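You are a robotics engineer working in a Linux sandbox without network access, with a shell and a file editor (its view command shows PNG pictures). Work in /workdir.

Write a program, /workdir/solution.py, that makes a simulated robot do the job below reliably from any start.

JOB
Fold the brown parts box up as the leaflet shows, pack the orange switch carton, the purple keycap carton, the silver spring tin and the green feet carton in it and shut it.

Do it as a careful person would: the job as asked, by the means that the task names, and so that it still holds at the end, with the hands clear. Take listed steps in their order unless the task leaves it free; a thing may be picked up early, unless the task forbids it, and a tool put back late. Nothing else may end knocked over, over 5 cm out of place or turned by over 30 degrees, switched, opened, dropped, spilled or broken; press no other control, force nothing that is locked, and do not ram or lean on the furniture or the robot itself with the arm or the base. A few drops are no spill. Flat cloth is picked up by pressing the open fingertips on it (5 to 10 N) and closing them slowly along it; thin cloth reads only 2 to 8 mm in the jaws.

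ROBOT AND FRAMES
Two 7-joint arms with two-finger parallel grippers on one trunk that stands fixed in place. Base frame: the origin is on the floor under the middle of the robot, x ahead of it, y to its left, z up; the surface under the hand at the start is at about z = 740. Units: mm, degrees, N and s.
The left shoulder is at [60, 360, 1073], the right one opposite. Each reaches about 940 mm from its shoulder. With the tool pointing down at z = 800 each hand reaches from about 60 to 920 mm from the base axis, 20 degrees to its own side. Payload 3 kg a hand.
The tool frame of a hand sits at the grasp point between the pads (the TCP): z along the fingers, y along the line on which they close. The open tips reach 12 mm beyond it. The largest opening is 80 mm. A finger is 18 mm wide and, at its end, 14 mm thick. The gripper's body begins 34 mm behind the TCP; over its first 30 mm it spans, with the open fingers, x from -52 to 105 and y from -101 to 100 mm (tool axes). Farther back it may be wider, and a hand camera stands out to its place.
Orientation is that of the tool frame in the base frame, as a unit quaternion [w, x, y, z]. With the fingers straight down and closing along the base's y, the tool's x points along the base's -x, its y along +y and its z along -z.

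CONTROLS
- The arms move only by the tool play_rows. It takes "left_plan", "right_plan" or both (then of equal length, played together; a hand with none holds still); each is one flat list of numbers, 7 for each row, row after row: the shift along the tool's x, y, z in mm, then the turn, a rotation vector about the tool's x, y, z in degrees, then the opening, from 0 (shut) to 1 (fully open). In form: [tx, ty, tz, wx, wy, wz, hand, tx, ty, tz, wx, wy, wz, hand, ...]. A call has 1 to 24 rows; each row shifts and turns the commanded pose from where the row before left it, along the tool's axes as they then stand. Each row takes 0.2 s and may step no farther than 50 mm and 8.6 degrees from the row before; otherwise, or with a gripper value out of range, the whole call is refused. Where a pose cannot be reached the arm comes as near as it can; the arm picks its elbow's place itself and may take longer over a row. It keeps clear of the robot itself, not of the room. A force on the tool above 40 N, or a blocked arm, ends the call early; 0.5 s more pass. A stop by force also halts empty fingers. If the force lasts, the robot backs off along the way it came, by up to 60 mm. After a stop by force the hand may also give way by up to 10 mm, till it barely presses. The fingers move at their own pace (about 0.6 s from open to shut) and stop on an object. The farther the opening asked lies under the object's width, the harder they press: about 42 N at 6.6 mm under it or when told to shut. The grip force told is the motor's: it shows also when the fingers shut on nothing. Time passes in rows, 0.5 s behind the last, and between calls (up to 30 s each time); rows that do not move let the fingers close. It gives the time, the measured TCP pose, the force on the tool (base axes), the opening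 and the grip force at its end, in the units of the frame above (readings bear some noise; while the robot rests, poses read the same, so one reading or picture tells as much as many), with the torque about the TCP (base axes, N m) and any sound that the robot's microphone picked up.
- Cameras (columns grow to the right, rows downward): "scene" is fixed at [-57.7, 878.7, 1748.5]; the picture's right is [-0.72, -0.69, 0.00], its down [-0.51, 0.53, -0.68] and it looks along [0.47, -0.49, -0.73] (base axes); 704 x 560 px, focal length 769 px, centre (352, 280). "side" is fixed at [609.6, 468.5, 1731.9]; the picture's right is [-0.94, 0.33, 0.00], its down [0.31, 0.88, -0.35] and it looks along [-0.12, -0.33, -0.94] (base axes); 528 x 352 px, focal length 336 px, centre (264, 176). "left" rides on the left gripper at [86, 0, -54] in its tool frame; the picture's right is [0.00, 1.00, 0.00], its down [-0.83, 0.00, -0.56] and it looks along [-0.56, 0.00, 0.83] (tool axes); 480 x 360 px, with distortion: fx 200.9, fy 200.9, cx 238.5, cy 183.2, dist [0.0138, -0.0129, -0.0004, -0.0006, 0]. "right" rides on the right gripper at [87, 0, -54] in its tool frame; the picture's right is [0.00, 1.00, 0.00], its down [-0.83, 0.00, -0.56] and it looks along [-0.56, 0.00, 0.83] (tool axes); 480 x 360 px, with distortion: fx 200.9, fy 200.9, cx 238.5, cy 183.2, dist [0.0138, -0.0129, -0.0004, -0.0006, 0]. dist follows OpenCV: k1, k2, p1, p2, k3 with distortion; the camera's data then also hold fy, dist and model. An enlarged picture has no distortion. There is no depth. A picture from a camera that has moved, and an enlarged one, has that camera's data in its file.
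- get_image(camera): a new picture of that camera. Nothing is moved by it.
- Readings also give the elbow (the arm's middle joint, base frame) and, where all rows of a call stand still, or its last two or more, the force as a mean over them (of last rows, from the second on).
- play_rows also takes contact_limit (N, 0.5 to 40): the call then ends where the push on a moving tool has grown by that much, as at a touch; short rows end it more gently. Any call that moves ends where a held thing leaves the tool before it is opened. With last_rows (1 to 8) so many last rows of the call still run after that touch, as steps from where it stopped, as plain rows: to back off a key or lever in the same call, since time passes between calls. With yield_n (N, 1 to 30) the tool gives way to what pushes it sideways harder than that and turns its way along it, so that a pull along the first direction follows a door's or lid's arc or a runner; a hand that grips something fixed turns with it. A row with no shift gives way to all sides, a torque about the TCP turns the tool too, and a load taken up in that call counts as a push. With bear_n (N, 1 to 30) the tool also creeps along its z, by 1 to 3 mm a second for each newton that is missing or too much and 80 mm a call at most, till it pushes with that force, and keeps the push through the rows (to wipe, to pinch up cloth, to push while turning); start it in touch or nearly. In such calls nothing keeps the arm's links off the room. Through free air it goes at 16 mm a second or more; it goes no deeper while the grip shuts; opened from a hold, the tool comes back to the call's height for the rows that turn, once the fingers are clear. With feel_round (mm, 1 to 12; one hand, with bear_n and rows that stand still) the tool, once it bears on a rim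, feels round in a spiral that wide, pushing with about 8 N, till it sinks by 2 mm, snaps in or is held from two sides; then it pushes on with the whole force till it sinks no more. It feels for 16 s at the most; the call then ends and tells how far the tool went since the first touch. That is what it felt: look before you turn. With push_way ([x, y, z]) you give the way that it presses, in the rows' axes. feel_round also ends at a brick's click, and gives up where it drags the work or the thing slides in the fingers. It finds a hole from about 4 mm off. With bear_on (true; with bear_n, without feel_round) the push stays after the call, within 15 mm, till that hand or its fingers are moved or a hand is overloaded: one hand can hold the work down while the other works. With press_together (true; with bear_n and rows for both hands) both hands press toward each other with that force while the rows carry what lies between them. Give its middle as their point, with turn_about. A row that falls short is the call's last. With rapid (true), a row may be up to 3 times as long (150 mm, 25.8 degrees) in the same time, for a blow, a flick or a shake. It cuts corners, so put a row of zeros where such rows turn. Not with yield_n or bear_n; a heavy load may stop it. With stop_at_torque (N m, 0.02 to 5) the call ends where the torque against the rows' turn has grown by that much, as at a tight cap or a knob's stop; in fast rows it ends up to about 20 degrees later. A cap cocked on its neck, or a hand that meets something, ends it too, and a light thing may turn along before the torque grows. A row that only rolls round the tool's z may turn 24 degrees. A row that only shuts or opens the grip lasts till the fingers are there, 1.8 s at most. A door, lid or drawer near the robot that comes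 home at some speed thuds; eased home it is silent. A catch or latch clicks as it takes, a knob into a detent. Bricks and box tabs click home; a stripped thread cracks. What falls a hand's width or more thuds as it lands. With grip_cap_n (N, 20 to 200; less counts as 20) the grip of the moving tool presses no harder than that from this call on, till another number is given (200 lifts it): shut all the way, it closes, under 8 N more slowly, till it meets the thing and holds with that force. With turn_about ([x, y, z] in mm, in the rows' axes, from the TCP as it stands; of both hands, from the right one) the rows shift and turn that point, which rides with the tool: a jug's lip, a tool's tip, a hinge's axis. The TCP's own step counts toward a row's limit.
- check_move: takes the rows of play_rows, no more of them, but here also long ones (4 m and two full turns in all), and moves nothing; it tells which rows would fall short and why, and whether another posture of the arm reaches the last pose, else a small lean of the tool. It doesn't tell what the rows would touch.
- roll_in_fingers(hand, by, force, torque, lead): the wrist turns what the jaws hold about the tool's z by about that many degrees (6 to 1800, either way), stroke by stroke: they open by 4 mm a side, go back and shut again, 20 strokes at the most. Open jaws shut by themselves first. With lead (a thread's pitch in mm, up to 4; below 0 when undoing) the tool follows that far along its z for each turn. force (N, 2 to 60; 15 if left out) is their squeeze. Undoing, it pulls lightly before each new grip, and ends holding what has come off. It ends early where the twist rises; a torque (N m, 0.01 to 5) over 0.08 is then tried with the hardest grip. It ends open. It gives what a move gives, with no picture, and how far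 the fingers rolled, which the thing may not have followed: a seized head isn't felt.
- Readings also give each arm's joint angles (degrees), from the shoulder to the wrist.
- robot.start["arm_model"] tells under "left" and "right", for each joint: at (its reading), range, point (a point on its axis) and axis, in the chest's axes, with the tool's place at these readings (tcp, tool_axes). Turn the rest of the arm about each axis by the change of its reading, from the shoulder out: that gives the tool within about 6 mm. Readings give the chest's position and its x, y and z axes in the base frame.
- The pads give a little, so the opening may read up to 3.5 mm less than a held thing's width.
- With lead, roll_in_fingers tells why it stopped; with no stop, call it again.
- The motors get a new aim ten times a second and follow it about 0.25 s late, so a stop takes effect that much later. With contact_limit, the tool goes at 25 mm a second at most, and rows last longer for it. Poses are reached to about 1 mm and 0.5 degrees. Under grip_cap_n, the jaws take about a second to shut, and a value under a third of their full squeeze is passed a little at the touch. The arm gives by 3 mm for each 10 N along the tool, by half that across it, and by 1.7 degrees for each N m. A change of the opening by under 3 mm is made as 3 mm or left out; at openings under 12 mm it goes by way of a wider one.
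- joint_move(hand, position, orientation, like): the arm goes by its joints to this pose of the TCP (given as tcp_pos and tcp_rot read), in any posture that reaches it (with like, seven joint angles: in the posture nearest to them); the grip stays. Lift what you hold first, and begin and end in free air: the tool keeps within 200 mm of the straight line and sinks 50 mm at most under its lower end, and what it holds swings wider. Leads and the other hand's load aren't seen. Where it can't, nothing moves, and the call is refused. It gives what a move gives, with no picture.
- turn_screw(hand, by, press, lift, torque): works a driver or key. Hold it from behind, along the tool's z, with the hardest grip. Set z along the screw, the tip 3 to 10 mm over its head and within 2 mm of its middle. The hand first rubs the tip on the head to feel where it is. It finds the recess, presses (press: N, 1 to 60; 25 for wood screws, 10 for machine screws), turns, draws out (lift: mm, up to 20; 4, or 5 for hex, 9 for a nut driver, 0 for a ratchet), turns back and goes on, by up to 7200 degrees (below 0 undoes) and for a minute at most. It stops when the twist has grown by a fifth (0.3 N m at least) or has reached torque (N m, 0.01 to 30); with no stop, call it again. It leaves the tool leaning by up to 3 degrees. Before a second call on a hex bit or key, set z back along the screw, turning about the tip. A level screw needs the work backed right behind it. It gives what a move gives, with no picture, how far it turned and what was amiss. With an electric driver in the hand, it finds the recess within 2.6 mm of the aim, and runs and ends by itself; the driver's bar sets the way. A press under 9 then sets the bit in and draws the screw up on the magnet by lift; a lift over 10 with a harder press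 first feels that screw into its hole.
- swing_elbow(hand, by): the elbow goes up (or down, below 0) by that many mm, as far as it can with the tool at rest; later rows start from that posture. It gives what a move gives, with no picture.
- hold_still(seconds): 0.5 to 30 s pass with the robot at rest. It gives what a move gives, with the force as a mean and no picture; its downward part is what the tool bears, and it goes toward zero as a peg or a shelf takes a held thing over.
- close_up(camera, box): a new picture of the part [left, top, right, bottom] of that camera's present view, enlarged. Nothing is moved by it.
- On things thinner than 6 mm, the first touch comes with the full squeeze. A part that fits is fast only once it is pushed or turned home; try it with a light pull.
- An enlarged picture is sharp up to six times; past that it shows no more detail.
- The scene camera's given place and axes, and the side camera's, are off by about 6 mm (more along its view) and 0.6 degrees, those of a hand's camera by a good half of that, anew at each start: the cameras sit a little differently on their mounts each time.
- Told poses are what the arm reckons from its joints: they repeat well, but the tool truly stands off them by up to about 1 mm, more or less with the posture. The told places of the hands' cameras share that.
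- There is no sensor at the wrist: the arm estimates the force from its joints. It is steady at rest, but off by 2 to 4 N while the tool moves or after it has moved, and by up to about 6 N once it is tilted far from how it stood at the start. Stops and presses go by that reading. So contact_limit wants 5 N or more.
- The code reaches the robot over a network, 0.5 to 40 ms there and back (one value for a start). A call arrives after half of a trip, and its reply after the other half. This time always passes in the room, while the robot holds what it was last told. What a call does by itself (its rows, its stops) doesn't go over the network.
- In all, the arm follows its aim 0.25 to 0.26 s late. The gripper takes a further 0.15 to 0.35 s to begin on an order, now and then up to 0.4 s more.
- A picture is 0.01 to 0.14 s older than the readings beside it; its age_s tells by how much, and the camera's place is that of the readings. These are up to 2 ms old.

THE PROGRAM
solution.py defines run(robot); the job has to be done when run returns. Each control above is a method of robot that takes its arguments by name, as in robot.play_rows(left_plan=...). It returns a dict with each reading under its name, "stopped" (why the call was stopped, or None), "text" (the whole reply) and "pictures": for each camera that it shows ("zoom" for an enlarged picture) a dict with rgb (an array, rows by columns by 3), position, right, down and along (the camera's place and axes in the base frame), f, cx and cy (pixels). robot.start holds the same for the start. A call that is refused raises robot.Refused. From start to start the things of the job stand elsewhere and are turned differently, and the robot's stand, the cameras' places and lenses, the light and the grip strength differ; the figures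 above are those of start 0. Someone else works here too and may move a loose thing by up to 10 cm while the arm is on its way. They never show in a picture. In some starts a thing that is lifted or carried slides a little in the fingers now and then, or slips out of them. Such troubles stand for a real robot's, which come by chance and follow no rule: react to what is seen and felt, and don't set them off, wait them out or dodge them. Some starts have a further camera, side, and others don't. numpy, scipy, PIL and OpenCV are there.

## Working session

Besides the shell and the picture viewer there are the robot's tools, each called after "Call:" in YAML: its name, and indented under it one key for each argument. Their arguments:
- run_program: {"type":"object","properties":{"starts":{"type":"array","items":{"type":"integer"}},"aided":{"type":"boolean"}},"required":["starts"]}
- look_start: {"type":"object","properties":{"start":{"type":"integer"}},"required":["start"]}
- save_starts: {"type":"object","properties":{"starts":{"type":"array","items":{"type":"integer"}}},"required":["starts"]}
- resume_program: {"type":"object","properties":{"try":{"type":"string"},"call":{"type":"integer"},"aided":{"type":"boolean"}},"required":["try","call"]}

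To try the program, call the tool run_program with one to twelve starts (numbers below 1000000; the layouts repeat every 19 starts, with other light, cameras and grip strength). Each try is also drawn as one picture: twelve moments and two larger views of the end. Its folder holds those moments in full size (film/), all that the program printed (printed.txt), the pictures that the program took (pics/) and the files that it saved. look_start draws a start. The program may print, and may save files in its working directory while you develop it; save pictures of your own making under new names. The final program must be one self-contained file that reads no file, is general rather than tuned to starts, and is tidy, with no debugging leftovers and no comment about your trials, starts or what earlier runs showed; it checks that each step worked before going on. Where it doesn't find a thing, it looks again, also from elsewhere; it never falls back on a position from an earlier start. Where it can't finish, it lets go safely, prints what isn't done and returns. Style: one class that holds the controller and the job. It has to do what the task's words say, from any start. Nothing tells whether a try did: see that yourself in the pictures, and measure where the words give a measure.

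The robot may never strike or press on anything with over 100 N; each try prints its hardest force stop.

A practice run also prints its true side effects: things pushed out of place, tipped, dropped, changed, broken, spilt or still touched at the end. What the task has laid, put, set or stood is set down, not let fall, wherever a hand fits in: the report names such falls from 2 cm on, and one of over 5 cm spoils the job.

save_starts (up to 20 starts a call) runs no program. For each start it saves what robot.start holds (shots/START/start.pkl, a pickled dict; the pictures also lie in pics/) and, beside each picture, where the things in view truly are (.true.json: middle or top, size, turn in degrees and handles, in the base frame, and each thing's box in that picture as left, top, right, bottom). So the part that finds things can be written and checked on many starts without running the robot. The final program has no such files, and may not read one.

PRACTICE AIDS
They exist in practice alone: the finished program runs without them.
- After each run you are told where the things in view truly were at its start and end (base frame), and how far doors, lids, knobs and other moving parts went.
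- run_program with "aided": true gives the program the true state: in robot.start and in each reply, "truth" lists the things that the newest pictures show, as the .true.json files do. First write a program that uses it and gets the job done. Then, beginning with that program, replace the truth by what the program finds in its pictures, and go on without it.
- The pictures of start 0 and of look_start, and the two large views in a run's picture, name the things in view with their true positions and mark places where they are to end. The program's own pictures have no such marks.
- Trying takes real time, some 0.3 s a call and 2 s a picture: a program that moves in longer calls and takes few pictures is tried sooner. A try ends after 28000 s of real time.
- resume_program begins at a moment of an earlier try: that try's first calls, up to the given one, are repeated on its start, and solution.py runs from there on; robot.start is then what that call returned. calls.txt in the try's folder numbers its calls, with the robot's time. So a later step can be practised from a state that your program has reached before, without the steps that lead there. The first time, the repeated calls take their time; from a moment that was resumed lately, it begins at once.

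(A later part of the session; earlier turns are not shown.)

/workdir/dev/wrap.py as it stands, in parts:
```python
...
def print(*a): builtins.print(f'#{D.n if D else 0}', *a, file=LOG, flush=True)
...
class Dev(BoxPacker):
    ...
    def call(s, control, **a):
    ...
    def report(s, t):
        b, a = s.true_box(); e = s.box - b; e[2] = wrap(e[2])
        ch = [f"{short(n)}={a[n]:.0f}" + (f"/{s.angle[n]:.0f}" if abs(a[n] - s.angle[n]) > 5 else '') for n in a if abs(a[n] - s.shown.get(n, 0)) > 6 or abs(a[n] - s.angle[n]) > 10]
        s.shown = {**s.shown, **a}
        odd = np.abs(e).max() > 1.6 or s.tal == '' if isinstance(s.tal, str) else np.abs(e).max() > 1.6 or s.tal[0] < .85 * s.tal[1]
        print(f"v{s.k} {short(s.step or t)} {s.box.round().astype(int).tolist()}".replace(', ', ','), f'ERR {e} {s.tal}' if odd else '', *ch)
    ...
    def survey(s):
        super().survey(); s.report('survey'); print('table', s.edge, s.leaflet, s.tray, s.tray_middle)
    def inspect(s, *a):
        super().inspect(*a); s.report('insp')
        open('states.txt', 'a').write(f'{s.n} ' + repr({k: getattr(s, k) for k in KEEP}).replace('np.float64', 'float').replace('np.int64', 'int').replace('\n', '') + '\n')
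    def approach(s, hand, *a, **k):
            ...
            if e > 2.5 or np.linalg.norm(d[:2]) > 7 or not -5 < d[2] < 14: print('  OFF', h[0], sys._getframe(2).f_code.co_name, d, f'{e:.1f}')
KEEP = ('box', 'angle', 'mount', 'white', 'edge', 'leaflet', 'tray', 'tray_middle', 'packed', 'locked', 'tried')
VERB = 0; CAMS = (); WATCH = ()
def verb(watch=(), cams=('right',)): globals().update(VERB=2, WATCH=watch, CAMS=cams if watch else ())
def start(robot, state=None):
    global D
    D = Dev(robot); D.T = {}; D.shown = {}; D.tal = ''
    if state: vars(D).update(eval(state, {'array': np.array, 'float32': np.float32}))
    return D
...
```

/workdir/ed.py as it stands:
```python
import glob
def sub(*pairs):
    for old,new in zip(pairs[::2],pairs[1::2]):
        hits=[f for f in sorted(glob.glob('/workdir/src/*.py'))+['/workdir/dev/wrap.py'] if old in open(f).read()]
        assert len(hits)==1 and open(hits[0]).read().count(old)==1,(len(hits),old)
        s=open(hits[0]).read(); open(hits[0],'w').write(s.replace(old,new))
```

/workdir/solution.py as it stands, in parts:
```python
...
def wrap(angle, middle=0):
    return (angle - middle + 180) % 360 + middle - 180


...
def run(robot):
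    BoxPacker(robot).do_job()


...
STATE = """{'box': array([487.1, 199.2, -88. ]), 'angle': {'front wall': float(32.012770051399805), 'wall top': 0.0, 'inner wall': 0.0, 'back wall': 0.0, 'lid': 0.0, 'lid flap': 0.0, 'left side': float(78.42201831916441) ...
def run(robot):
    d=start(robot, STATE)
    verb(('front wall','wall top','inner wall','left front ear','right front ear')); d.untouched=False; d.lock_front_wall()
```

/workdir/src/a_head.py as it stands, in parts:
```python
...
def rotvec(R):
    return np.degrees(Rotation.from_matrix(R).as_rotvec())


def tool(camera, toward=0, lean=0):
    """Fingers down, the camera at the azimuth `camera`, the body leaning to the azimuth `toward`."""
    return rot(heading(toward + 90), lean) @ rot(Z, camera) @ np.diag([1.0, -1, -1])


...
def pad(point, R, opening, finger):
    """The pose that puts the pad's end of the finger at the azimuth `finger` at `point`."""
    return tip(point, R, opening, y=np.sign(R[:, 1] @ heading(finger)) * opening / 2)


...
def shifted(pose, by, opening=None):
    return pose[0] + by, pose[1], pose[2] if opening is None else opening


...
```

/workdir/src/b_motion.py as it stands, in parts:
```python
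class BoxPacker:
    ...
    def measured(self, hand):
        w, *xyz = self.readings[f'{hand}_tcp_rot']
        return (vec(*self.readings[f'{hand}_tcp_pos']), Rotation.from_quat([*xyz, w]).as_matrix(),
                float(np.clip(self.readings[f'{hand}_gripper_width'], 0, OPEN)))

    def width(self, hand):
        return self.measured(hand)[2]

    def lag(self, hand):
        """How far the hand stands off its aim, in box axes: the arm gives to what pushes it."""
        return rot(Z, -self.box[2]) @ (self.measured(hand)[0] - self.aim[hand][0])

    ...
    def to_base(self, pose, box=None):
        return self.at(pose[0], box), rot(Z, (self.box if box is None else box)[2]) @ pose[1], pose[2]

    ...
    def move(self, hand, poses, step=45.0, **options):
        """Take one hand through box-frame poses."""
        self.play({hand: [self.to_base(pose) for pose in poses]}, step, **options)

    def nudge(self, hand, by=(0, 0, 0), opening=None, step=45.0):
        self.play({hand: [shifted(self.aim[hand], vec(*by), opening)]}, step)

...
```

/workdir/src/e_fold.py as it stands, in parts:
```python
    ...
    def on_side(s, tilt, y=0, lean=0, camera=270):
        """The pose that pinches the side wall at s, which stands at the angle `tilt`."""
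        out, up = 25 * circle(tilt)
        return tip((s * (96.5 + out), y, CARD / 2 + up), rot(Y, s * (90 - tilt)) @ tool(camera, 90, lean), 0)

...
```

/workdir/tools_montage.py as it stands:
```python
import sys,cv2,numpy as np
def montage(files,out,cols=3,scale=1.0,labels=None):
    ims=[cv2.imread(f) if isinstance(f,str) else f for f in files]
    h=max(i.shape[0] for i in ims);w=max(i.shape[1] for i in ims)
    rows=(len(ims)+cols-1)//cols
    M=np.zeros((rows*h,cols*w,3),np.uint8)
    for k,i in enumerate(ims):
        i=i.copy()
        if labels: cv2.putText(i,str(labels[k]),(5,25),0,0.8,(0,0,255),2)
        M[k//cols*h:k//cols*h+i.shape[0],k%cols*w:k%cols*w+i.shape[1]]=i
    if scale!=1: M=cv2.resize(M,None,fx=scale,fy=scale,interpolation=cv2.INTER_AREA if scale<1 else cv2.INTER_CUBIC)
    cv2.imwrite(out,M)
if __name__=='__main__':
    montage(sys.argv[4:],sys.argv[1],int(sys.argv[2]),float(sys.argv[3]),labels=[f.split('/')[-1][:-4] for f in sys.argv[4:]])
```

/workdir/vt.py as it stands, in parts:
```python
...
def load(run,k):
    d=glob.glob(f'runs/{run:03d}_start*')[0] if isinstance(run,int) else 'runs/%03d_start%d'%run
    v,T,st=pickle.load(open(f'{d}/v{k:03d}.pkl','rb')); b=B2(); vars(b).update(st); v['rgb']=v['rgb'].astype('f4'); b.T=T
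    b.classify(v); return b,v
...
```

```bash
cd /workdir && python3 - <<'EOF'
from ed import sub
import re
s=open('dev/wrap.py').read()
i=s.index("        open('states.txt'"); j=s.index("\n",i)
s=s[:i]+"        pickle.dump({k: getattr(s, k) for k in KEEP}, open(f's{s.n}.pkl', 'wb'))"+s[j:]
s=s.replace("vars(D).update(eval(state, {'array': np.array, 'float32': np.float32}))","vars(D).update(pickle.loads(__import__('base64').b64decode(state)))")
s=s.replace("'locked', 'tried')","'locked', 'tried', 'aim')")
s=s.replace("        super().survey(); s.report('survey');","        super().survey(); s.report('survey'); pickle.dump({k: getattr(s, k) for k in KEEP}, open(f's{s.n}.pkl', 'wb'));")
open('dev/wrap.py','w').write(s)
open('st.py','w').write('''import sys,glob,pickle,base64,os
d=glob.glob(f'runs/{sys.argv[1]}*')[0]; a=sys.argv[2]
if a[0]=='v':
    k=int(a[1:]); st=pickle.load(open(f'{d}/v{k+1:03d}.pkl','rb'))[2]; st['aim']=pickle.load(open(f'{d}/v{k:03d}.pkl','rb'))[2]['aim']
    st={k:st[k] for k in ('box','angle','mount','white','edge','leaflet','tray','tray_middle','packed','locked','tried','aim')}
else: st=pickle.load(open(f'{d}/s{a}.pkl','rb'))
print(base64.b64encode(pickle.dumps(st)).decode())
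''')
EOF
cat > r.sh <<'EOF'
#!/bin/bash
# r.sh run call|vN "body" -> dev build resuming with saved state
cat src/*.py dev/wrap.py > solution.py; printf 'STATE = "%s"\ndef run(robot):\n    d=start(robot, STATE)\n    %s\n' "$(python3 st.py $1 $2)" "$3" >> solution.py; python3 -m py_compile solution.py
EOF
cat > l1.sh <<'EOF'
#!/bin/bash
d=runs/$(ls runs | tail -1); sed 's/  */ /g; s/\[ /[/g; s/\. / /g; s/\.\]/]/g' $d/log.txt | cut -c1-${1:-170}; tail -3 $d/printed.txt | cut -c1-200
EOF
chmod +x l1.sh
./r.sh 068_start9 v32 "verb(('front wall','wall top','inner wall')); d.untouched=False; d.lock_front_wall()"
```

```text
(no output)
```

Call:
resume_program:
  try: "068_start9"
  call: 188
  aided: true

```text
start 9: the program ran to its end; ended at 387 s after 38 calls; force stops 0; side effects: none; picture: runs/070_start9/film.png
truly, at the start (base frame, mm): brown parts box middle [470.0, 262.0, 741.0], turned -133.0 degrees; orange switch carton middle [456.0, -127.0, 754.0], turned -45.0 degrees; brown parts box inside top [471.0, 261.0, 743.0], turned -133.0 degrees; purple keycap carton middle [464.0, -248.0, 753.0], turned -52.0 degrees; silver spring tin middle [397.0, -174.0, 753.0], turned -48.0 degrees; green feet carton middle [523.0, -201.0, 753.0], turned -42.0 degrees; brown parts box left lid wing middle [669.0, 225.0, 741.0], turned to 0.0 degrees (shut 90.0, open 0.0); brown parts box left back ear middle [615.0, 291.0, 741.0], turned to 0.0 degrees (shut 90.0, open 0.0); blue order tray middle [458.0, -186.0, 746.0], turned -48.0 degrees; brown parts box lid middle [591.0, 147.0, 741.0], turned to -0.0 degrees (shut 90.0, open 0.0); brown parts box back wall middle [532.0, 203.0, 741.0], turned to -0.0 degrees (shut 90.0, open 0.0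); brown parts box left side middle [553.0, 350.0, 741.0], turned to 0.0 degrees (shut 90.0, open 0.0); brown parts box lid flap middle [647.0, 95.0, 741.0], turned to 0.0 degrees (shut 90.0, open 0.0); parts box leaflet middle [905.0, 132.0, 873.0], turned -88.0 degrees; brown parts box left front ear middle [489.0, 410.0, 741.0], turned to -0.0 degrees (shut 90.0, open 0.0); brown parts box right lid wing middle [518.0, 65.0, 741.0], turned to 0.0 degrees (shut 90.0, open 0.0)
truly, at the end (base frame, mm): brown parts box middle [489.0, 199.0, 742.0], turned -88.0 degrees; orange switch carton middle [456.0, -127.0, 754.0], turned -45.0 degrees; brown parts box inside top [490.0, 199.0, 743.0], turned -88.0 degrees; purple keycap carton middle [464.0, -248.0, 753.0], turned -52.0 degrees; silver spring tin middle [397.0, -174.0, 753.0], turned -48.0 degrees; green feet carton middle [523.0, -201.0, 753.0], turned -42.0 degrees; brown parts box wall top middle [430.0, 197.0, 791.0], turned to 81.8 degrees (shut 90.0, open 0.0); brown parts box right front ear middle [433.0, 129.0, 767.0], turned to 89.6 degrees (shut 90.0, open 0.0); brown parts box inner wall middle [434.0, 197.0, 767.0], turned to 97.2 degrees (shut 90.0, open 0.0); brown parts box front wall middle [427.0, 197.0, 766.0], turned to 89.5 degrees (shut 90.0, open 0.0); brown parts box right side middle [492.0, 102.0, 766.0], turned to 88.8 degrees (shut 90.0, open 0.0); brown parts box left front ear middle [428.0, 265.0, 767.0], turned to 89.6 degrees (shut 90.0, open 0.0); brown parts box right back ear middle [551.0, 132.0, 767.0], turned to 85.8 degrees (shut 90.0, open 0.0); brown parts box left side middle [485.0, 296.0, 766.0], turned to 88.8 degrees (shut 90.0, open 0.0); brown parts box back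 wall middle [575.0, 202.0, 742.0], turned to 0.0 degrees (shut 90.0, open 0.0); brown parts box left back ear middle [547.0, 271.0, 767.0], turned to 85.1 degrees (shut 90.0, open 0.0)
truly, parts that move: brown parts box left lid wing turns from 90 (shut) to 0 (open) degrees: 0 at the start, 0 to 0.4 on the way, 0.4 at the end; brown parts box left back ear turns from 90 (shut) to 0 (open) degrees: 0 at the start, 0 to 85.1 on the way, 85.1 at the end; brown parts box lid turns from 90 (shut) to 0 (open) degrees: -0 at the start, -0.1 to -0 on the way, -0.1 at the end; brown parts box back wall turns from 90 (shut) to 0 (open) degrees: -0 at the start, -0 to 0.6 on the way, 0 at the end; brown parts box left side turns from 90 (shut) to 0 (open) degrees: 0 at the start, 0 to 90.2 on the way, 88.8 at the end; brown parts box lid flap turns from 90 (shut) to 0 (open) degrees: 0 at the start, 0 to 0 on the way, 0 at the end; brown parts box left front ear turns from 90 (shut) to 0 (open) degrees: -0 at the start, -0 to 107 on the way, 89.6 at the end; brown parts box right lid wing turns from 90 (shut) to 0 (open) degrees: 0 at the start, 0 to 0.2 on the way, 0.2 at the end
```

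```bash
cd /workdir && ./l1.sh | tail -n +5
```

```text
#4 pinch l 2.6 [-0.2 0.6 3.3]
#5 r [50 -201.8 77.1] lag [0.8 0.7 0.2] 47.7 fw=30 wt=1 iw=1 [489 199 741 -88 0]
#6 r [50 -181.8 21.9] lag [-0.1 -0.4 -0.5] 47.7 fw=30 wt=1 iw=1 [489 199 741 -88 0]
#9 r [50 -51.3 16.1] lag [-0.5 1.7 3.6] 28.1 fw=89 wt=92 iw=60 [490 199 741 -88 0]
#10 r [50 -53 9] lag [-0.5 1.9 2.4] 25.5 fw=89 wt=93 iw=67 [489 200 741 -88 0]
#11 r [50 -54 6] lag [-0.6 2.5 3.7] 22.9 fw=89 wt=91 iw=71 [488 200 741 -89 0]
#12 r [50 -58 4] lag [-0.7 1.9 5.7] 8.9 fw=90 wt=72 iw=108 [489 200 741 -88 0]
#13 HEARD click, click
#13 r [50 -58 2] lag [-0.6 1.8 4.3] 10.0 fw=90 wt=81 iw=98 [489 200 741 -88 0]
#14 r [50 -58 14] lag [0.3 -0.1 0.3] 28.1 fw=90 wt=82 iw=97 [489 200 742 -88 0]
#15 l [-97.4 10 26.5] lag [-0.5 -0.8 0.5] 2.6 fw=90 wt=82 iw=97 [488 200 742 -88 0]
#16 l [-97.4 10 26.5] lag [-0.2 -0.3 0.4] 39.6 fw=90 wt=82 iw=97 [489 199 742 -88 0]
#17 l [-98.6 30 61.1] lag [-1 -0.1 -0.2] 39.6 fw=90 wt=82 iw=97 [489 199 742 -88 0]
#18 l [-98.6 30 77.6] lag [-0.6 0.1 0.3] 39.6 fw=90 wt=82 iw=97 [489 199 742 -88 0]
#19 l [-186.8 51.6 218.4] lag [-0.2 -0.8 -0.4] 79.5 fw=90 wt=82 iw=97 [489 199 742 -88 0]
#20 r [50 -58 76] lag [0.4 -0.3 -0.5] 28.1 fw=90 wt=82 iw=97 [489 199 742 -88 0]
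```

```bash
cd /workdir && sed -n 194,216p runs/068_start9/calls.txt | tr '\n' ';'; echo; sed -n 244,266p runs/068_start1/calls.txt | tr '\n' ';'; echo; sed -n 231,245p runs/068_start15/calls.txt | tr '\n' ';'; ./r.sh 068_start9 v32 "verb(('front wall','wall top','inner wall')); print(d.to_box(d.measured('right')), d.to_box(d.measured('left'))[::2]); [d.nudge('right') for k in range(1)]"
```

```text
194 353.5 s play_rows;195 355.6 s play_rows;196 356.7 s play_rows;197 362.0 s play_rows;198 367.3 s play_rows;199 371.6 s play_rows;200 373.4 s play_rows;201 376.2 s play_rows;202 378.7 s play_rows;203 380.5 s play_rows;204 382.2 s play_rows;205 383.7 s play_rows;206 385.2 s play_rows;207 386.8 s play_rows;208 388.7 s play_rows;209 390.2 s play_rows;210 391.7 s play_rows;211 393.2 s play_rows;212 394.5 s play_rows;213 395.2 s play_rows;214 396.7 s play_rows;215 397.4 s play_rows;216 398.2 s play_rows;
244 446.7 s play_rows;245 448.8 s play_rows;246 449.9 s play_rows;247 455.3 s play_rows;248 460.6 s play_rows;249 464.9 s play_rows;250 466.7 s play_rows;251 468.2 s play_rows;252 470.2 s play_rows;253 471.6 s play_rows;254 473.3 s play_rows;255 474.8 s play_rows;256 476.3 s play_rows;257 477.9 s play_rows;258 479.8 s play_rows;259 481.3 s play_rows;260 482.8 s play_rows;261 484.4 s play_rows;262 485.7 s play_rows;263 486.4 s play_rows;264 487.6 s play_rows;265 488.3 s play_rows;266 489.0 s play_rows;
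231 434.4 s play_rows;232 436.6 s play_rows;233 437.7 s play_rows;234 443.0 s play_rows;235 448.4 s play_rows;236 452.7 s play_rows;237 454.4 s play_rows;238 455.9 s play_rows;239 457.5 s play_rows;240 459.3 s play_rows;241 460.5 s play_rows;242 461.2 s play_rows;243 462.5 s play_rows;244 463.2 s play_rows;245 464.0 s play_rows;
```

View /workdir/runs/068_start9/film.png

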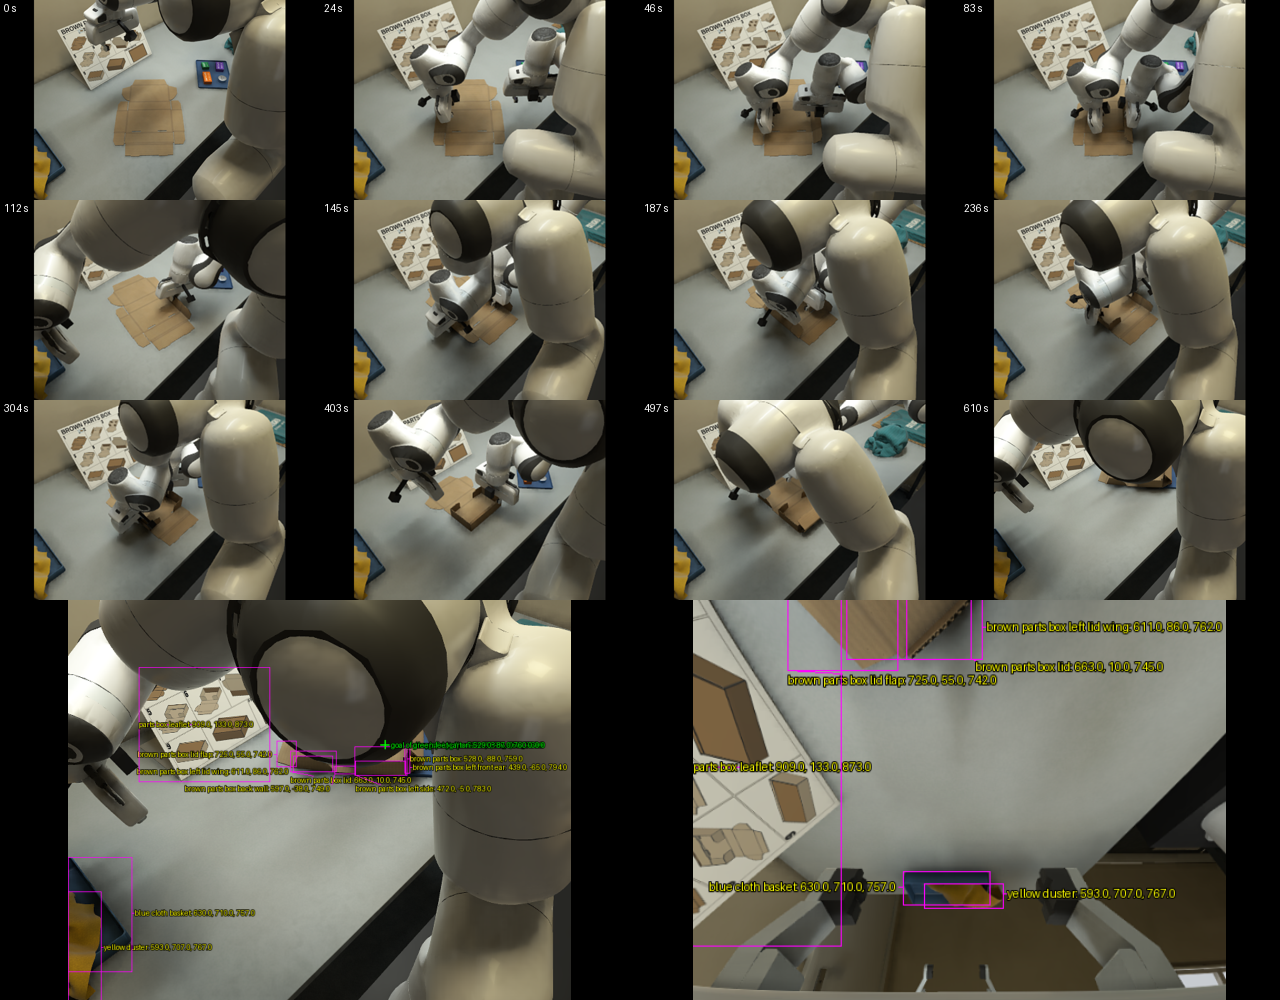

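```bash
cd /workdir && cat > tmp/body.py <<'EOF'
verb(('front wall','wall top','inner wall','left front ear','right front ear','left side','right side'),('right','left'))
    d.aim['right']=d.to_base(pad((50,-58,4),tool(0),0,90)); d.aim['left']=d.to_base(shifted(d.on_side(-1, 88, y=10, lean=30),-3*Z))
    print(d.lag('left'),d.width('left'),d.readings['right_grip_force'],d.readings['left_grip_force'], rotvec(d.measured('right')[1]@d.aim['right'][1].T))
    d.nudge('right'); v=d.call('get_image',camera='right'); v=d.call('get_image',camera='left')
    for o in (10,14,11,0): d.move('right',[pad((50,-58+o/2,2),tool(0),o,90)]*4,3,may_lose=True)
EOF
./r.sh 068_start9 v32 "$(cat tmp/body.py)"
```

```text
(no output)
```

Call:
resume_program:
  try: "068_start9"
  call: 202
  aided: true

```text
start 9: the program ran to its end; ended at 386 s after 17 calls; force stops 0; side effects: parts box front is still touched; parts box inner is still touched; parts box left side is still touched; picture: runs/071_start9/film.png
truly, at the start (base frame, mm): brown parts box middle [470.0, 262.0, 741.0], turned -133.0 degrees; orange switch carton middle [456.0, -127.0, 754.0], turned -45.0 degrees; brown parts box inside top [471.0, 261.0, 743.0], turned -133.0 degrees; purple keycap carton middle [464.0, -248.0, 753.0], turned -52.0 degrees; silver spring tin middle [397.0, -174.0, 753.0], turned -48.0 degrees; green feet carton middle [523.0, -201.0, 753.0], turned -42.0 degrees; brown parts box left lid wing middle [669.0, 225.0, 741.0], turned to 0.0 degrees (shut 90.0, open 0.0); brown parts box left back ear middle [615.0, 291.0, 741.0], turned to 0.0 degrees (shut 90.0, open 0.0); blue order tray middle [458.0, -186.0, 746.0], turned -48.0 degrees; brown parts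 box lid middle [591.0, 147.0, 741.0], turned to -0.0 degrees (shut 90.0, open 0.0); brown parts box back wall middle [532.0, 203.0, 741.0], turned to -0.0 degrees (shut 90.0, open 0.0); brown parts box left side middle [553.0, 350.0, 741.0], turned to 0.0 degrees (shut 90.0, open 0.0); brown parts box lid flap middle [647.0, 95.0, 741.0], turned to 0.0 degrees (shut 90.0, open 0.0); parts box leaflet middle [905.0, 132.0, 873.0], turned -88.0 degrees; brown parts box left front ear middle [489.0, 410.0, 741.0], turned to -0.0 degrees (shut 90.0, open 0.0); brown parts box right lid wing middle [518.0, 65.0, 741.0], turned to 0.0 degrees (shut 90.0, open 0.0)
truly, at the end (base frame, mm): brown parts box middle [489.0, 200.0, 742.0], turned -88.0 degrees; brown parts box inside top [491.0, 201.0, 743.0], turned -88.0 degrees; purple keycap carton middle [464.0, -248.0, 753.0], turned -52.0 degrees; brown parts box left side middle [486.0, 298.0, 766.0], turned to 88.4 degrees (shut 90.0, open 0.0); brown parts box right front ear middle [433.0, 131.0, 767.0], turned to 89.6 degrees (shut 90.0, open 0.0); brown parts box front wall middle [427.0, 199.0, 766.0], turned to 90.0 degrees (shut 90.0, open 0.0); brown parts box inner wall middle [434.0, 199.0, 769.0], turned to 110.4 degrees (shut 90.0, open 0.0); brown parts box left back ear middle [547.0, 272.0, 767.0], turned to 85.1 degrees (shut 90.0, open 0.0); brown parts box wall top middle [431.0, 199.0, 792.0], turned to 69.7 degrees (shut 90.0, open 0.0); brown parts box right side middle [492.0, 103.0, 766.0], turned to 88.3 degrees (shut 90.0, open 0.0); brown parts box left front ear middle [428.0, 267.0, 767.0], turned to 89.6 degrees (shut 90.0, open 0.0); brown parts box right back ear middle [551.0, 133.0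, 767.0], turned to 85.8 degrees (shut 90.0, open 0.0); brown parts box back wall middle [575.0, 203.0, 742.0], turned to -0.1 degrees (shut 90.0, open 0.0); brown parts box left lid wing middle [656.0, 315.0, 742.0], turned to 0.5 degrees (shut 90.0, open 0.0); brown parts box lid middle [656.0, 206.0, 742.0], turned to 0.0 degrees (shut 90.0, open 0.0); brown parts box right lid wing middle [662.0, 96.0, 742.0], turned to 0.2 degrees (shut 90.0, open 0.0)
truly, parts that move: brown parts box left lid wing turns from 90 (shut) to 0 (open) degrees: 0 at the start, 0 to 0.5 on the way, 0.5 at the end; brown parts box left back ear turns from 90 (shut) to 0 (open) degrees: 0 at the start, 0 to 85.1 on the way, 85.1 at the end; brown parts box lid turns from 90 (shut) to 0 (open) degrees: -0 at the start, -0 to -0 on the way, 0 at the end; brown parts box back wall turns from 90 (shut) to 0 (open) degrees: -0 at the start, -0.1 to 0.6 on the way, -0.1 at the end; brown parts box left side turns from 90 (shut) to 0 (open) degrees: 0 at the start, 0 to 90 on the way, 88.4 at the end; brown parts box lid flap turns from 90 (shut) to 0 (open) degrees: 0 at the start, 0 to 0 on the way, 0 at the end; brown parts box left front ear turns from 90 (shut) to 0 (open) degrees: -0 at the start, -0 to 107.1 on the way, 89.6 at the end; brown parts box right lid wing turns from 90 (shut) to 0 (open) degrees: 0 at the start, 0 to 0.2 on the way, 0.2 at the end
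```

```bash
cd /workdir && ./l1.sh; ls runs/071_start9/pics
```

```text
#0 [-1.4 0.2 3 ] 2.6 38.4 37.8 [0.2 0 -0.2]
#1 r [50 -58 4] lag [-0.3 0.1 3.7] 8.9 fw=90 wt=71 iw=109 lfe=90 rfe=90 ls=88 rs=88 [488 201 741 -88 0]
#4 r [50 -58 2] lag [-0.6 0.7 5.7] 10.7 fw=90 wt=70 iw=109 lfe=90 rfe=90 ls=88 rs=88 [488 201 741 -89 0]
#5 r [50 -58 2] lag [-0.1 1.1 5.8] 13.7 fw=90 wt=70 iw=107 lfe=90 rfe=90 ls=88 rs=88 [489 200 742 -88 0]
#6 r [50 -58 2] lag [-0.6 1 5.8] 11.8 fw=90 wt=70 iw=107 lfe=90 rfe=90 ls=88 rs=88 [488 200 742 -89 0]
#7 r [50 -58 2] lag [-0.3 1.2 5.8] 8.9 fw=90 wt=70 iw=110 lfe=90 rfe=90 ls=88 rs=88 [489 200 742 -88 0]
243_right.json
243_right.png
244_left.json
244_left.png
245_right.json
245_right.png
246_left.json
246_left.png
248_right.json
248_right.png
249_left.json
249_left.png
251_right.json
251_right.png
252_left.json
252_left.png
254_right.json
254_right.png
255_left.json
255_left.png
257_right.json
257_right.png
258_left.json
258_left.png
```

```bash
cd /workdir && cat > tmp/body.py <<'EOF'
verb(('front wall','wall top','inner wall'),('right',))
    d.aim['right']=d.to_base(pad((50,-58,4),tool(0),0,90)); d.aim['left']=d.to_base(shifted(d.on_side(-1, 88, y=10, lean=30),-3*Z))
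    for o,z in ((13,8),(13,4),(13,0),(13,-3),(13,-6),(13,6),(0,6),(0,0),(0,-6),(9,-6),(12,-6)):
        d.move('right',[pad((50,-58+o/2,z),tool(0),o,90)]*3,3,may_lose=True)
        if d.clicks: break
    d.call('close_up',camera='right',box=[120,60,360,240])
EOF
./r.sh 068_start9 v32 "$(cat tmp/body.py)"
```

```text
(no output)
```

Call:
resume_program:
  try: "068_start9"
  call: 202
  aided: true

```text
start 9: the program ran to its end; ended at 394 s after 23 calls; force stops 0; side effects: parts box inner is still touched; parts box left side is still touched; picture: runs/072_start9/film.png
truly, at the start (base frame, mm): brown parts box middle [470.0, 262.0, 741.0], turned -133.0 degrees; orange switch carton middle [456.0, -127.0, 754.0], turned -45.0 degrees; brown parts box inside top [471.0, 261.0, 743.0], turned -133.0 degrees; purple keycap carton middle [464.0, -248.0, 753.0], turned -52.0 degrees; silver spring tin middle [397.0, -174.0, 753.0], turned -48.0 degrees; green feet carton middle [523.0, -201.0, 753.0], turned -42.0 degrees; brown parts box left lid wing middle [669.0, 225.0, 741.0], turned to 0.0 degrees (shut 90.0, open 0.0); brown parts box left back ear middle [615.0, 291.0, 741.0], turned to 0.0 degrees (shut 90.0, open 0.0); blue order tray middle [458.0, -186.0, 746.0], turned -48.0 degrees; brown parts box lid middle [591.0, 147.0, 741.0], turned to -0.0 degrees (shut 90.0, open 0.0); brown parts box back wall middle [532.0, 203.0, 741.0], turned to -0.0 degrees (shut 90.0, open 0.0); brown parts box left side middle [553.0, 350.0, 741.0], turned to 0.0 degrees (shut 90.0, open 0.0); brown parts box lid flap middle [647.0, 95.0, 741.0], turned to 0.0 degrees (shut 90.0, open 0.0); parts box leaflet middle [905.0, 132.0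, 873.0], turned -88.0 degrees; brown parts box left front ear middle [489.0, 410.0, 741.0], turned to -0.0 degrees (shut 90.0, open 0.0); brown parts box right lid wing middle [518.0, 65.0, 741.0], turned to 0.0 degrees (shut 90.0, open 0.0)
truly, at the end (base frame, mm): brown parts box middle [489.0, 200.0, 742.0], turned -88.0 degrees; orange switch carton middle [456.0, -127.0, 754.0], turned -45.0 degrees; brown parts box inside top [491.0, 200.0, 743.0], turned -88.0 degrees; purple keycap carton middle [464.0, -248.0, 753.0], turned -52.0 degrees; green feet carton middle [523.0, -201.0, 753.0], turned -42.0 degrees; brown parts box left side middle [486.0, 297.0, 766.0], turned to 88.4 degrees (shut 90.0, open 0.0); brown parts box right front ear middle [433.0, 131.0, 767.0], turned to 89.6 degrees (shut 90.0, open 0.0); brown parts box front wall middle [427.0, 198.0, 766.0], turned to 89.8 degrees (shut 90.0, open 0.0); brown parts box inner wall middle [434.0, 199.0, 769.0], turned to 106.5 degrees (shut 90.0, open 0.0); brown parts box left back ear middle [547.0, 272.0, 767.0], turned to 85.1 degrees (shut 90.0, open 0.0); brown parts box wall top middle [431.0, 199.0, 792.0], turned to 72.3 degrees (shut 90.0, open 0.0); brown parts box right side middle [492.0, 103.0, 766.0], turned to 88.4 degrees (shut 90.0, open 0.0); brown parts box left front ear middle [428.0, 266.0, 767.0], turned to 89.6 degrees (shut 90.0, open 0.0); brown parts box right back ear middle [551.0, 133.0, 767.0], turned to 85.7 degrees (shut 90.0, open 0.0); brown parts box back wall middle [575.0, 203.0, 742.0], turned to -0.0 degrees (shut 90.0, open 0.0); brown parts box left lid wing middle [656.0, 315.0, 742.0], turned to 0.5 degrees (shut 90.0, open 0.0)
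truly, parts that move: brown parts box left lid wing turns from 90 (shut) to 0 (open) degrees: 0 at the start, 0 to 0.5 on the way, 0.5 at the end; brown parts box left back ear turns from 90 (shut) to 0 (open) degrees: 0 at the start, 0 to 85.1 on the way, 85.1 at the end; brown parts box lid turns from 90 (shut) to 0 (open) degrees: -0 at the start, -0 to -0 on the way, -0 at the end; brown parts box back wall turns from 90 (shut) to 0 (open) degrees: -0 at the start, -0.2 to -0 on the way, -0 at the end; brown parts box left side turns from 90 (shut) to 0 (open) degrees: 0 at the start, 0 to 88.4 on the way, 88.4 at the end; brown parts box lid flap turns from 90 (shut) to 0 (open) degrees: 0 at the start, 0 to 0 on the way, 0 at the end; brown parts box left front ear turns from 90 (shut) to 0 (open) degrees: -0 at the start, -0 to 89.8 on the way, 89.6 at the end; brown parts box right lid wing turns from 90 (shut) to 0 (open) degrees: 0 at the start, 0 to 0 on the way, 0 at the end
```

```bash
cd /workdir && ./l1.sh; ls runs/072_start9/pics | tail -4
```

```text
#1 r [50 -58 8] lag [0.2 -0.6 -0.3] 13.3 fw=90 wt=70 iw=109 [488 200 741 -89 0]
#2 r [50 -58 4] lag [0 -0.3 3.6] 12.9 fw=90 wt=70 iw=109 [488 200 741 -89 0]
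#3 r [50 -58 0] lag [-0.1 -0.2 7.5] 12.9 fw=90 wt=70 iw=109 [488 201 741 -89 0]
#4 r [50 -58 -3] lag [-0.3 0.3 10.6] 12.9 fw=90 wt=70 iw=108 [488 201 741 -89 0]
#5 r [50 -58 -6] lag [-0.4 0.7 13.5] 12.9 fw=90 wt=70 iw=108 [488 201 741 -89 0]
#6 r [50 -58 6] lag [-0.2 0.1 1.8] 13.3 fw=90 wt=70 iw=108 [488 201 741 -89 0]
#7 r [50 -58 6] lag [0 0.3 1.9] 8.9 fw=90 wt=70 iw=110 [488 201 741 -89 0]
#8 r [50 -58 0] lag [-0 0.4 7.9] 8.9 fw=90 wt=70 iw=110 [488 201 742 -89 0]
#9 r [50 -58 -6] lag [-0.1 0.5 13.8] 8.9 fw=90 wt=70 iw=110 [488 201 742 -89 0]
#10 r [50 -58 -6] lag [-0.2 0.8 13.8] 9.2 fw=90 wt=72 iw=108 [488 200 742 -88 0]
#11 r [50 -58 -6] lag [-0.5 0.7 13.6] 12.2 fw=90 wt=72 iw=106 [489 200 742 -88 0]
264_right.json
264_right.png
265_zoom.json
265_zoom.png
```

```bash
cd /workdir && python3 -c "
import cv2
from tools_montage import montage
montage([cv2.resize(cv2.imread('runs/072_start9/pics/265_zoom.png'),(960,720)),cv2.resize(cv2.imread('runs/072_start9/pics/264_right.png'),(960,720))],'tmp/a.png',2,.9)"
```

```text
(no output)
```

View /workdir/tmp/a.png

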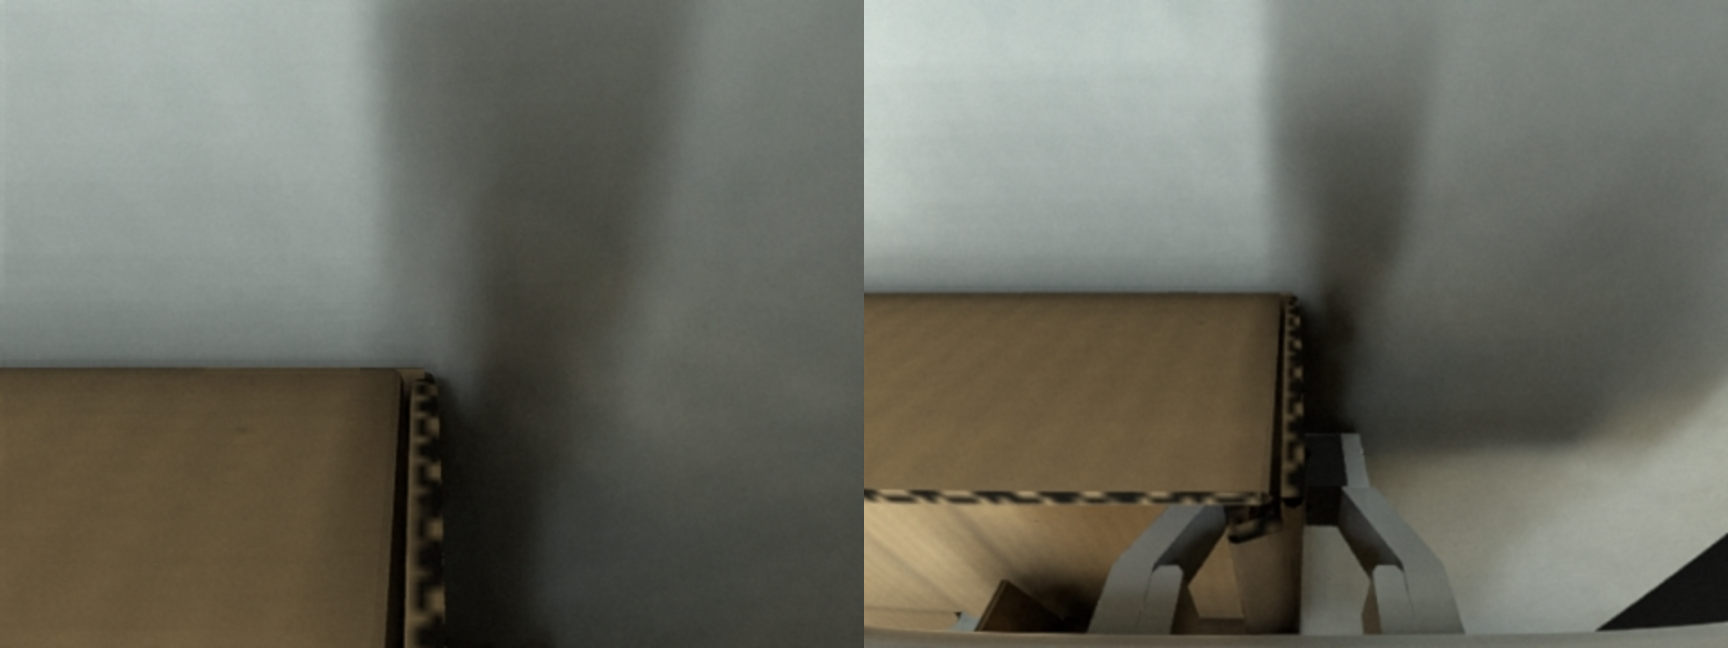

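```bash
cd /workdir && grep -l -i "click" runs/0[345]*/log.txt runs/0[345]*/printed.txt 2>/dev/null | tr '\n' ' '; echo; for r in 039 040; do echo == $r; grep -v "^$" runs/${r}_start4/log.txt | cut -c1-170 | tail -14; done; tail -12 runs/040_start4/solution.py | cut -c1-260
```

```text
runs/040_start4/log.txt runs/041_start4/log.txt 
== 039
#8 open ANG [494.0, 196.0, 741.0] -90.0 0 bw=0 fw=88 iw=94 lbe=85 lfe=89 llw=0 ls=88 lid=-0 rbe=85 rfe=89 rlw=0 rs=88 wt=63
     [-1.1 -0.1  0.8] 26.1 [ 0.3  0.7 -0.4] [] 
#9 OFF r p [433.8 145.  761.8] err [0.5 0.  0.1] 3.0 loc [ 51.  -60.2  21.8] Fl [-0.2 -0.7  3.8] w 13.7 q [ 25  46  30 108 -66  36  12]
#10 shut13 ANG [493.0, 196.0, 742.0] -90.0 0 bw=0 fw=90 iw=108 lbe=85 lfe=90 llw=0 ls=88 lid=-0 rbe=85 rfe=90 rlw=0 rs=88 wt=72
     [-0.2 -0.7  3.8] 13.7 [0.  0.5 0.1] [] 
#11 OFF r p [435.7 144.6 761. ] err [ 0.2 -0.4 -1. ] 3.1 loc [ 51.4 -58.3  21. ] Fl [-1.5 -1.8  0.9] w 9.4 q [ 17  51  38 105 -52  41  -4]
#12 up ANG [494.0, 196.0, 742.0] -90.0 0 bw=0 fw=90 iw=106 lbe=85 lfe=90 llw=0 ls=88 lid=-0 rbe=85 rfe=90 rlw=0 rs=88 wt=74
     [-1.5 -1.8  0.9] 9.4 [ 0.4  0.2 -1. ] [] 
#13 OFF r p [436.  144.5 761.2] err [-0.  -0.5 -0.8] 4.5 loc [ 51.5 -58.   21.2] Fl [-1.9 -1.7  0.9] w 9.0 q [ 16  53  40 104 -48  43  -8]
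#14 in ANG [494.0, 196.0, 742.0] -90.0 0 bw=0 fw=90 iw=105 lbe=85 lfe=90 llw=0 ls=89 lid=-0 rbe=85 rfe=90 rlw=0 rs=89 wt=75
     [-1.9 -1.7  0.9] 9.0 [ 0.5 -0.  -0.8] [] 
#15 OFF r p [435.6 144.9 761.9] err [-0.4 -0.1 -2.1] 4.1 loc [ 51.1 -58.4  21.9] Fl [-1.  -0.3  1.3] w 20.3 q [ 18  50  37 105 -52  40  -3]
#16 open ANG [494.0, 196.0, 742.0] -90.0 0 bw=0 fw=90 iw=105 lbe=85 lfe=90 llw=0 ls=88 lid=-0 rbe=85 rfe=90 rlw=0 rs=88 wt=74
     [-1.  -0.3  1.3] 20.3 [ 0.1 -0.4 -2.1] [] 
== 040
right_wrist_force: [-1.4, 0.9, 1.3]
right_ft_torque: [-0.15, -0.16, 0.02]
right_gripper_width: 0.0
right_grip_force: 25.8
right_joint angles: [20.1, 50.4, 41.9, 95.0, -41.3, 51.1, -11.3]
right_elbow: [307.1, -211.0, 1226.9]
right joints allow a turn about the tool's z of: [180.0, -210.0]
chest position: [-0.1, -0.0, 1073.1]
chest axes: [[1.0, 0.0, 0.0001], [0.0, 1.0, 0.0], [-0.0001, 0.0, 1.0]]
   #38 EX {'taken': ''}
#38 end ANG [493.0, 196.0, 742.0] -90.0 0 bw=-0 fw=90 iw=98 lbe=85 lfe=90 ls=89 rbe=85 rfe=90 rs=89 wt=81
   #39 EX {"right joints allow a turn about the tool's z of": [140.0, -230.0]}
   #40 EX {'3.76 times; it has an f, cx and cy of its own': ''}
#40 end ANG [493.0, 196.0, 742.0] -90.0 0 lbe=85 lfe=90 ls=89 rbe=85 rfe=90 rs=89
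    def st(t,*ps):
        r=d.play({h:[d.strad(h,51,0,*p) for p in ps]+[d.strad(h,51,0,*ps[-1])]*2},step=3,turn=3); d.ang(t,'right')
        print('    ',d.B.T@d.force(h),d.last[h+'_gripper_width'],d.B.T@(d.meas(h)[0]-d.cmd[h][0]),[k for k in r if 'sound' in k],r['text'][-80:] if 'click' in r['text'] else '')
    st('in4',(-59,10,0,-4)); st('in9',(-60,10,0,-9)); st('0',(-59,10,0,0))
    st('open',(-40,16,26,13)); st('shut13',(-58,10,0,13),(-58,10,0,13),(-58,10,0,13)); st('up',(-58.5,10,0,0)); st('in',(-59,10,0,-5))
    st('open',(-48,12,20,0))
    d.release('left'); d.park('left'); d.go(h,o=.5); d.resync(h); d.see('free',update=False,size=130)
    R=d.T(0); f=lambda z: d.tip(h,(0,-50,z),R,(0,0,12),0)
    d.over(h,f(60))
    for z in (56,50,47,44,41):
        d.play({h:[f(z)]*3},step=2); d.ang(str(z),'right'); print('    ',d.B.T@d.force(h),d.B.T@(d.meas(h)[0]-d.cmd[h][0]))
    d.verbose=1; d.rise(h); d.ang('end','right'); d.park(h); d.see('end',update=False,size=130)
```

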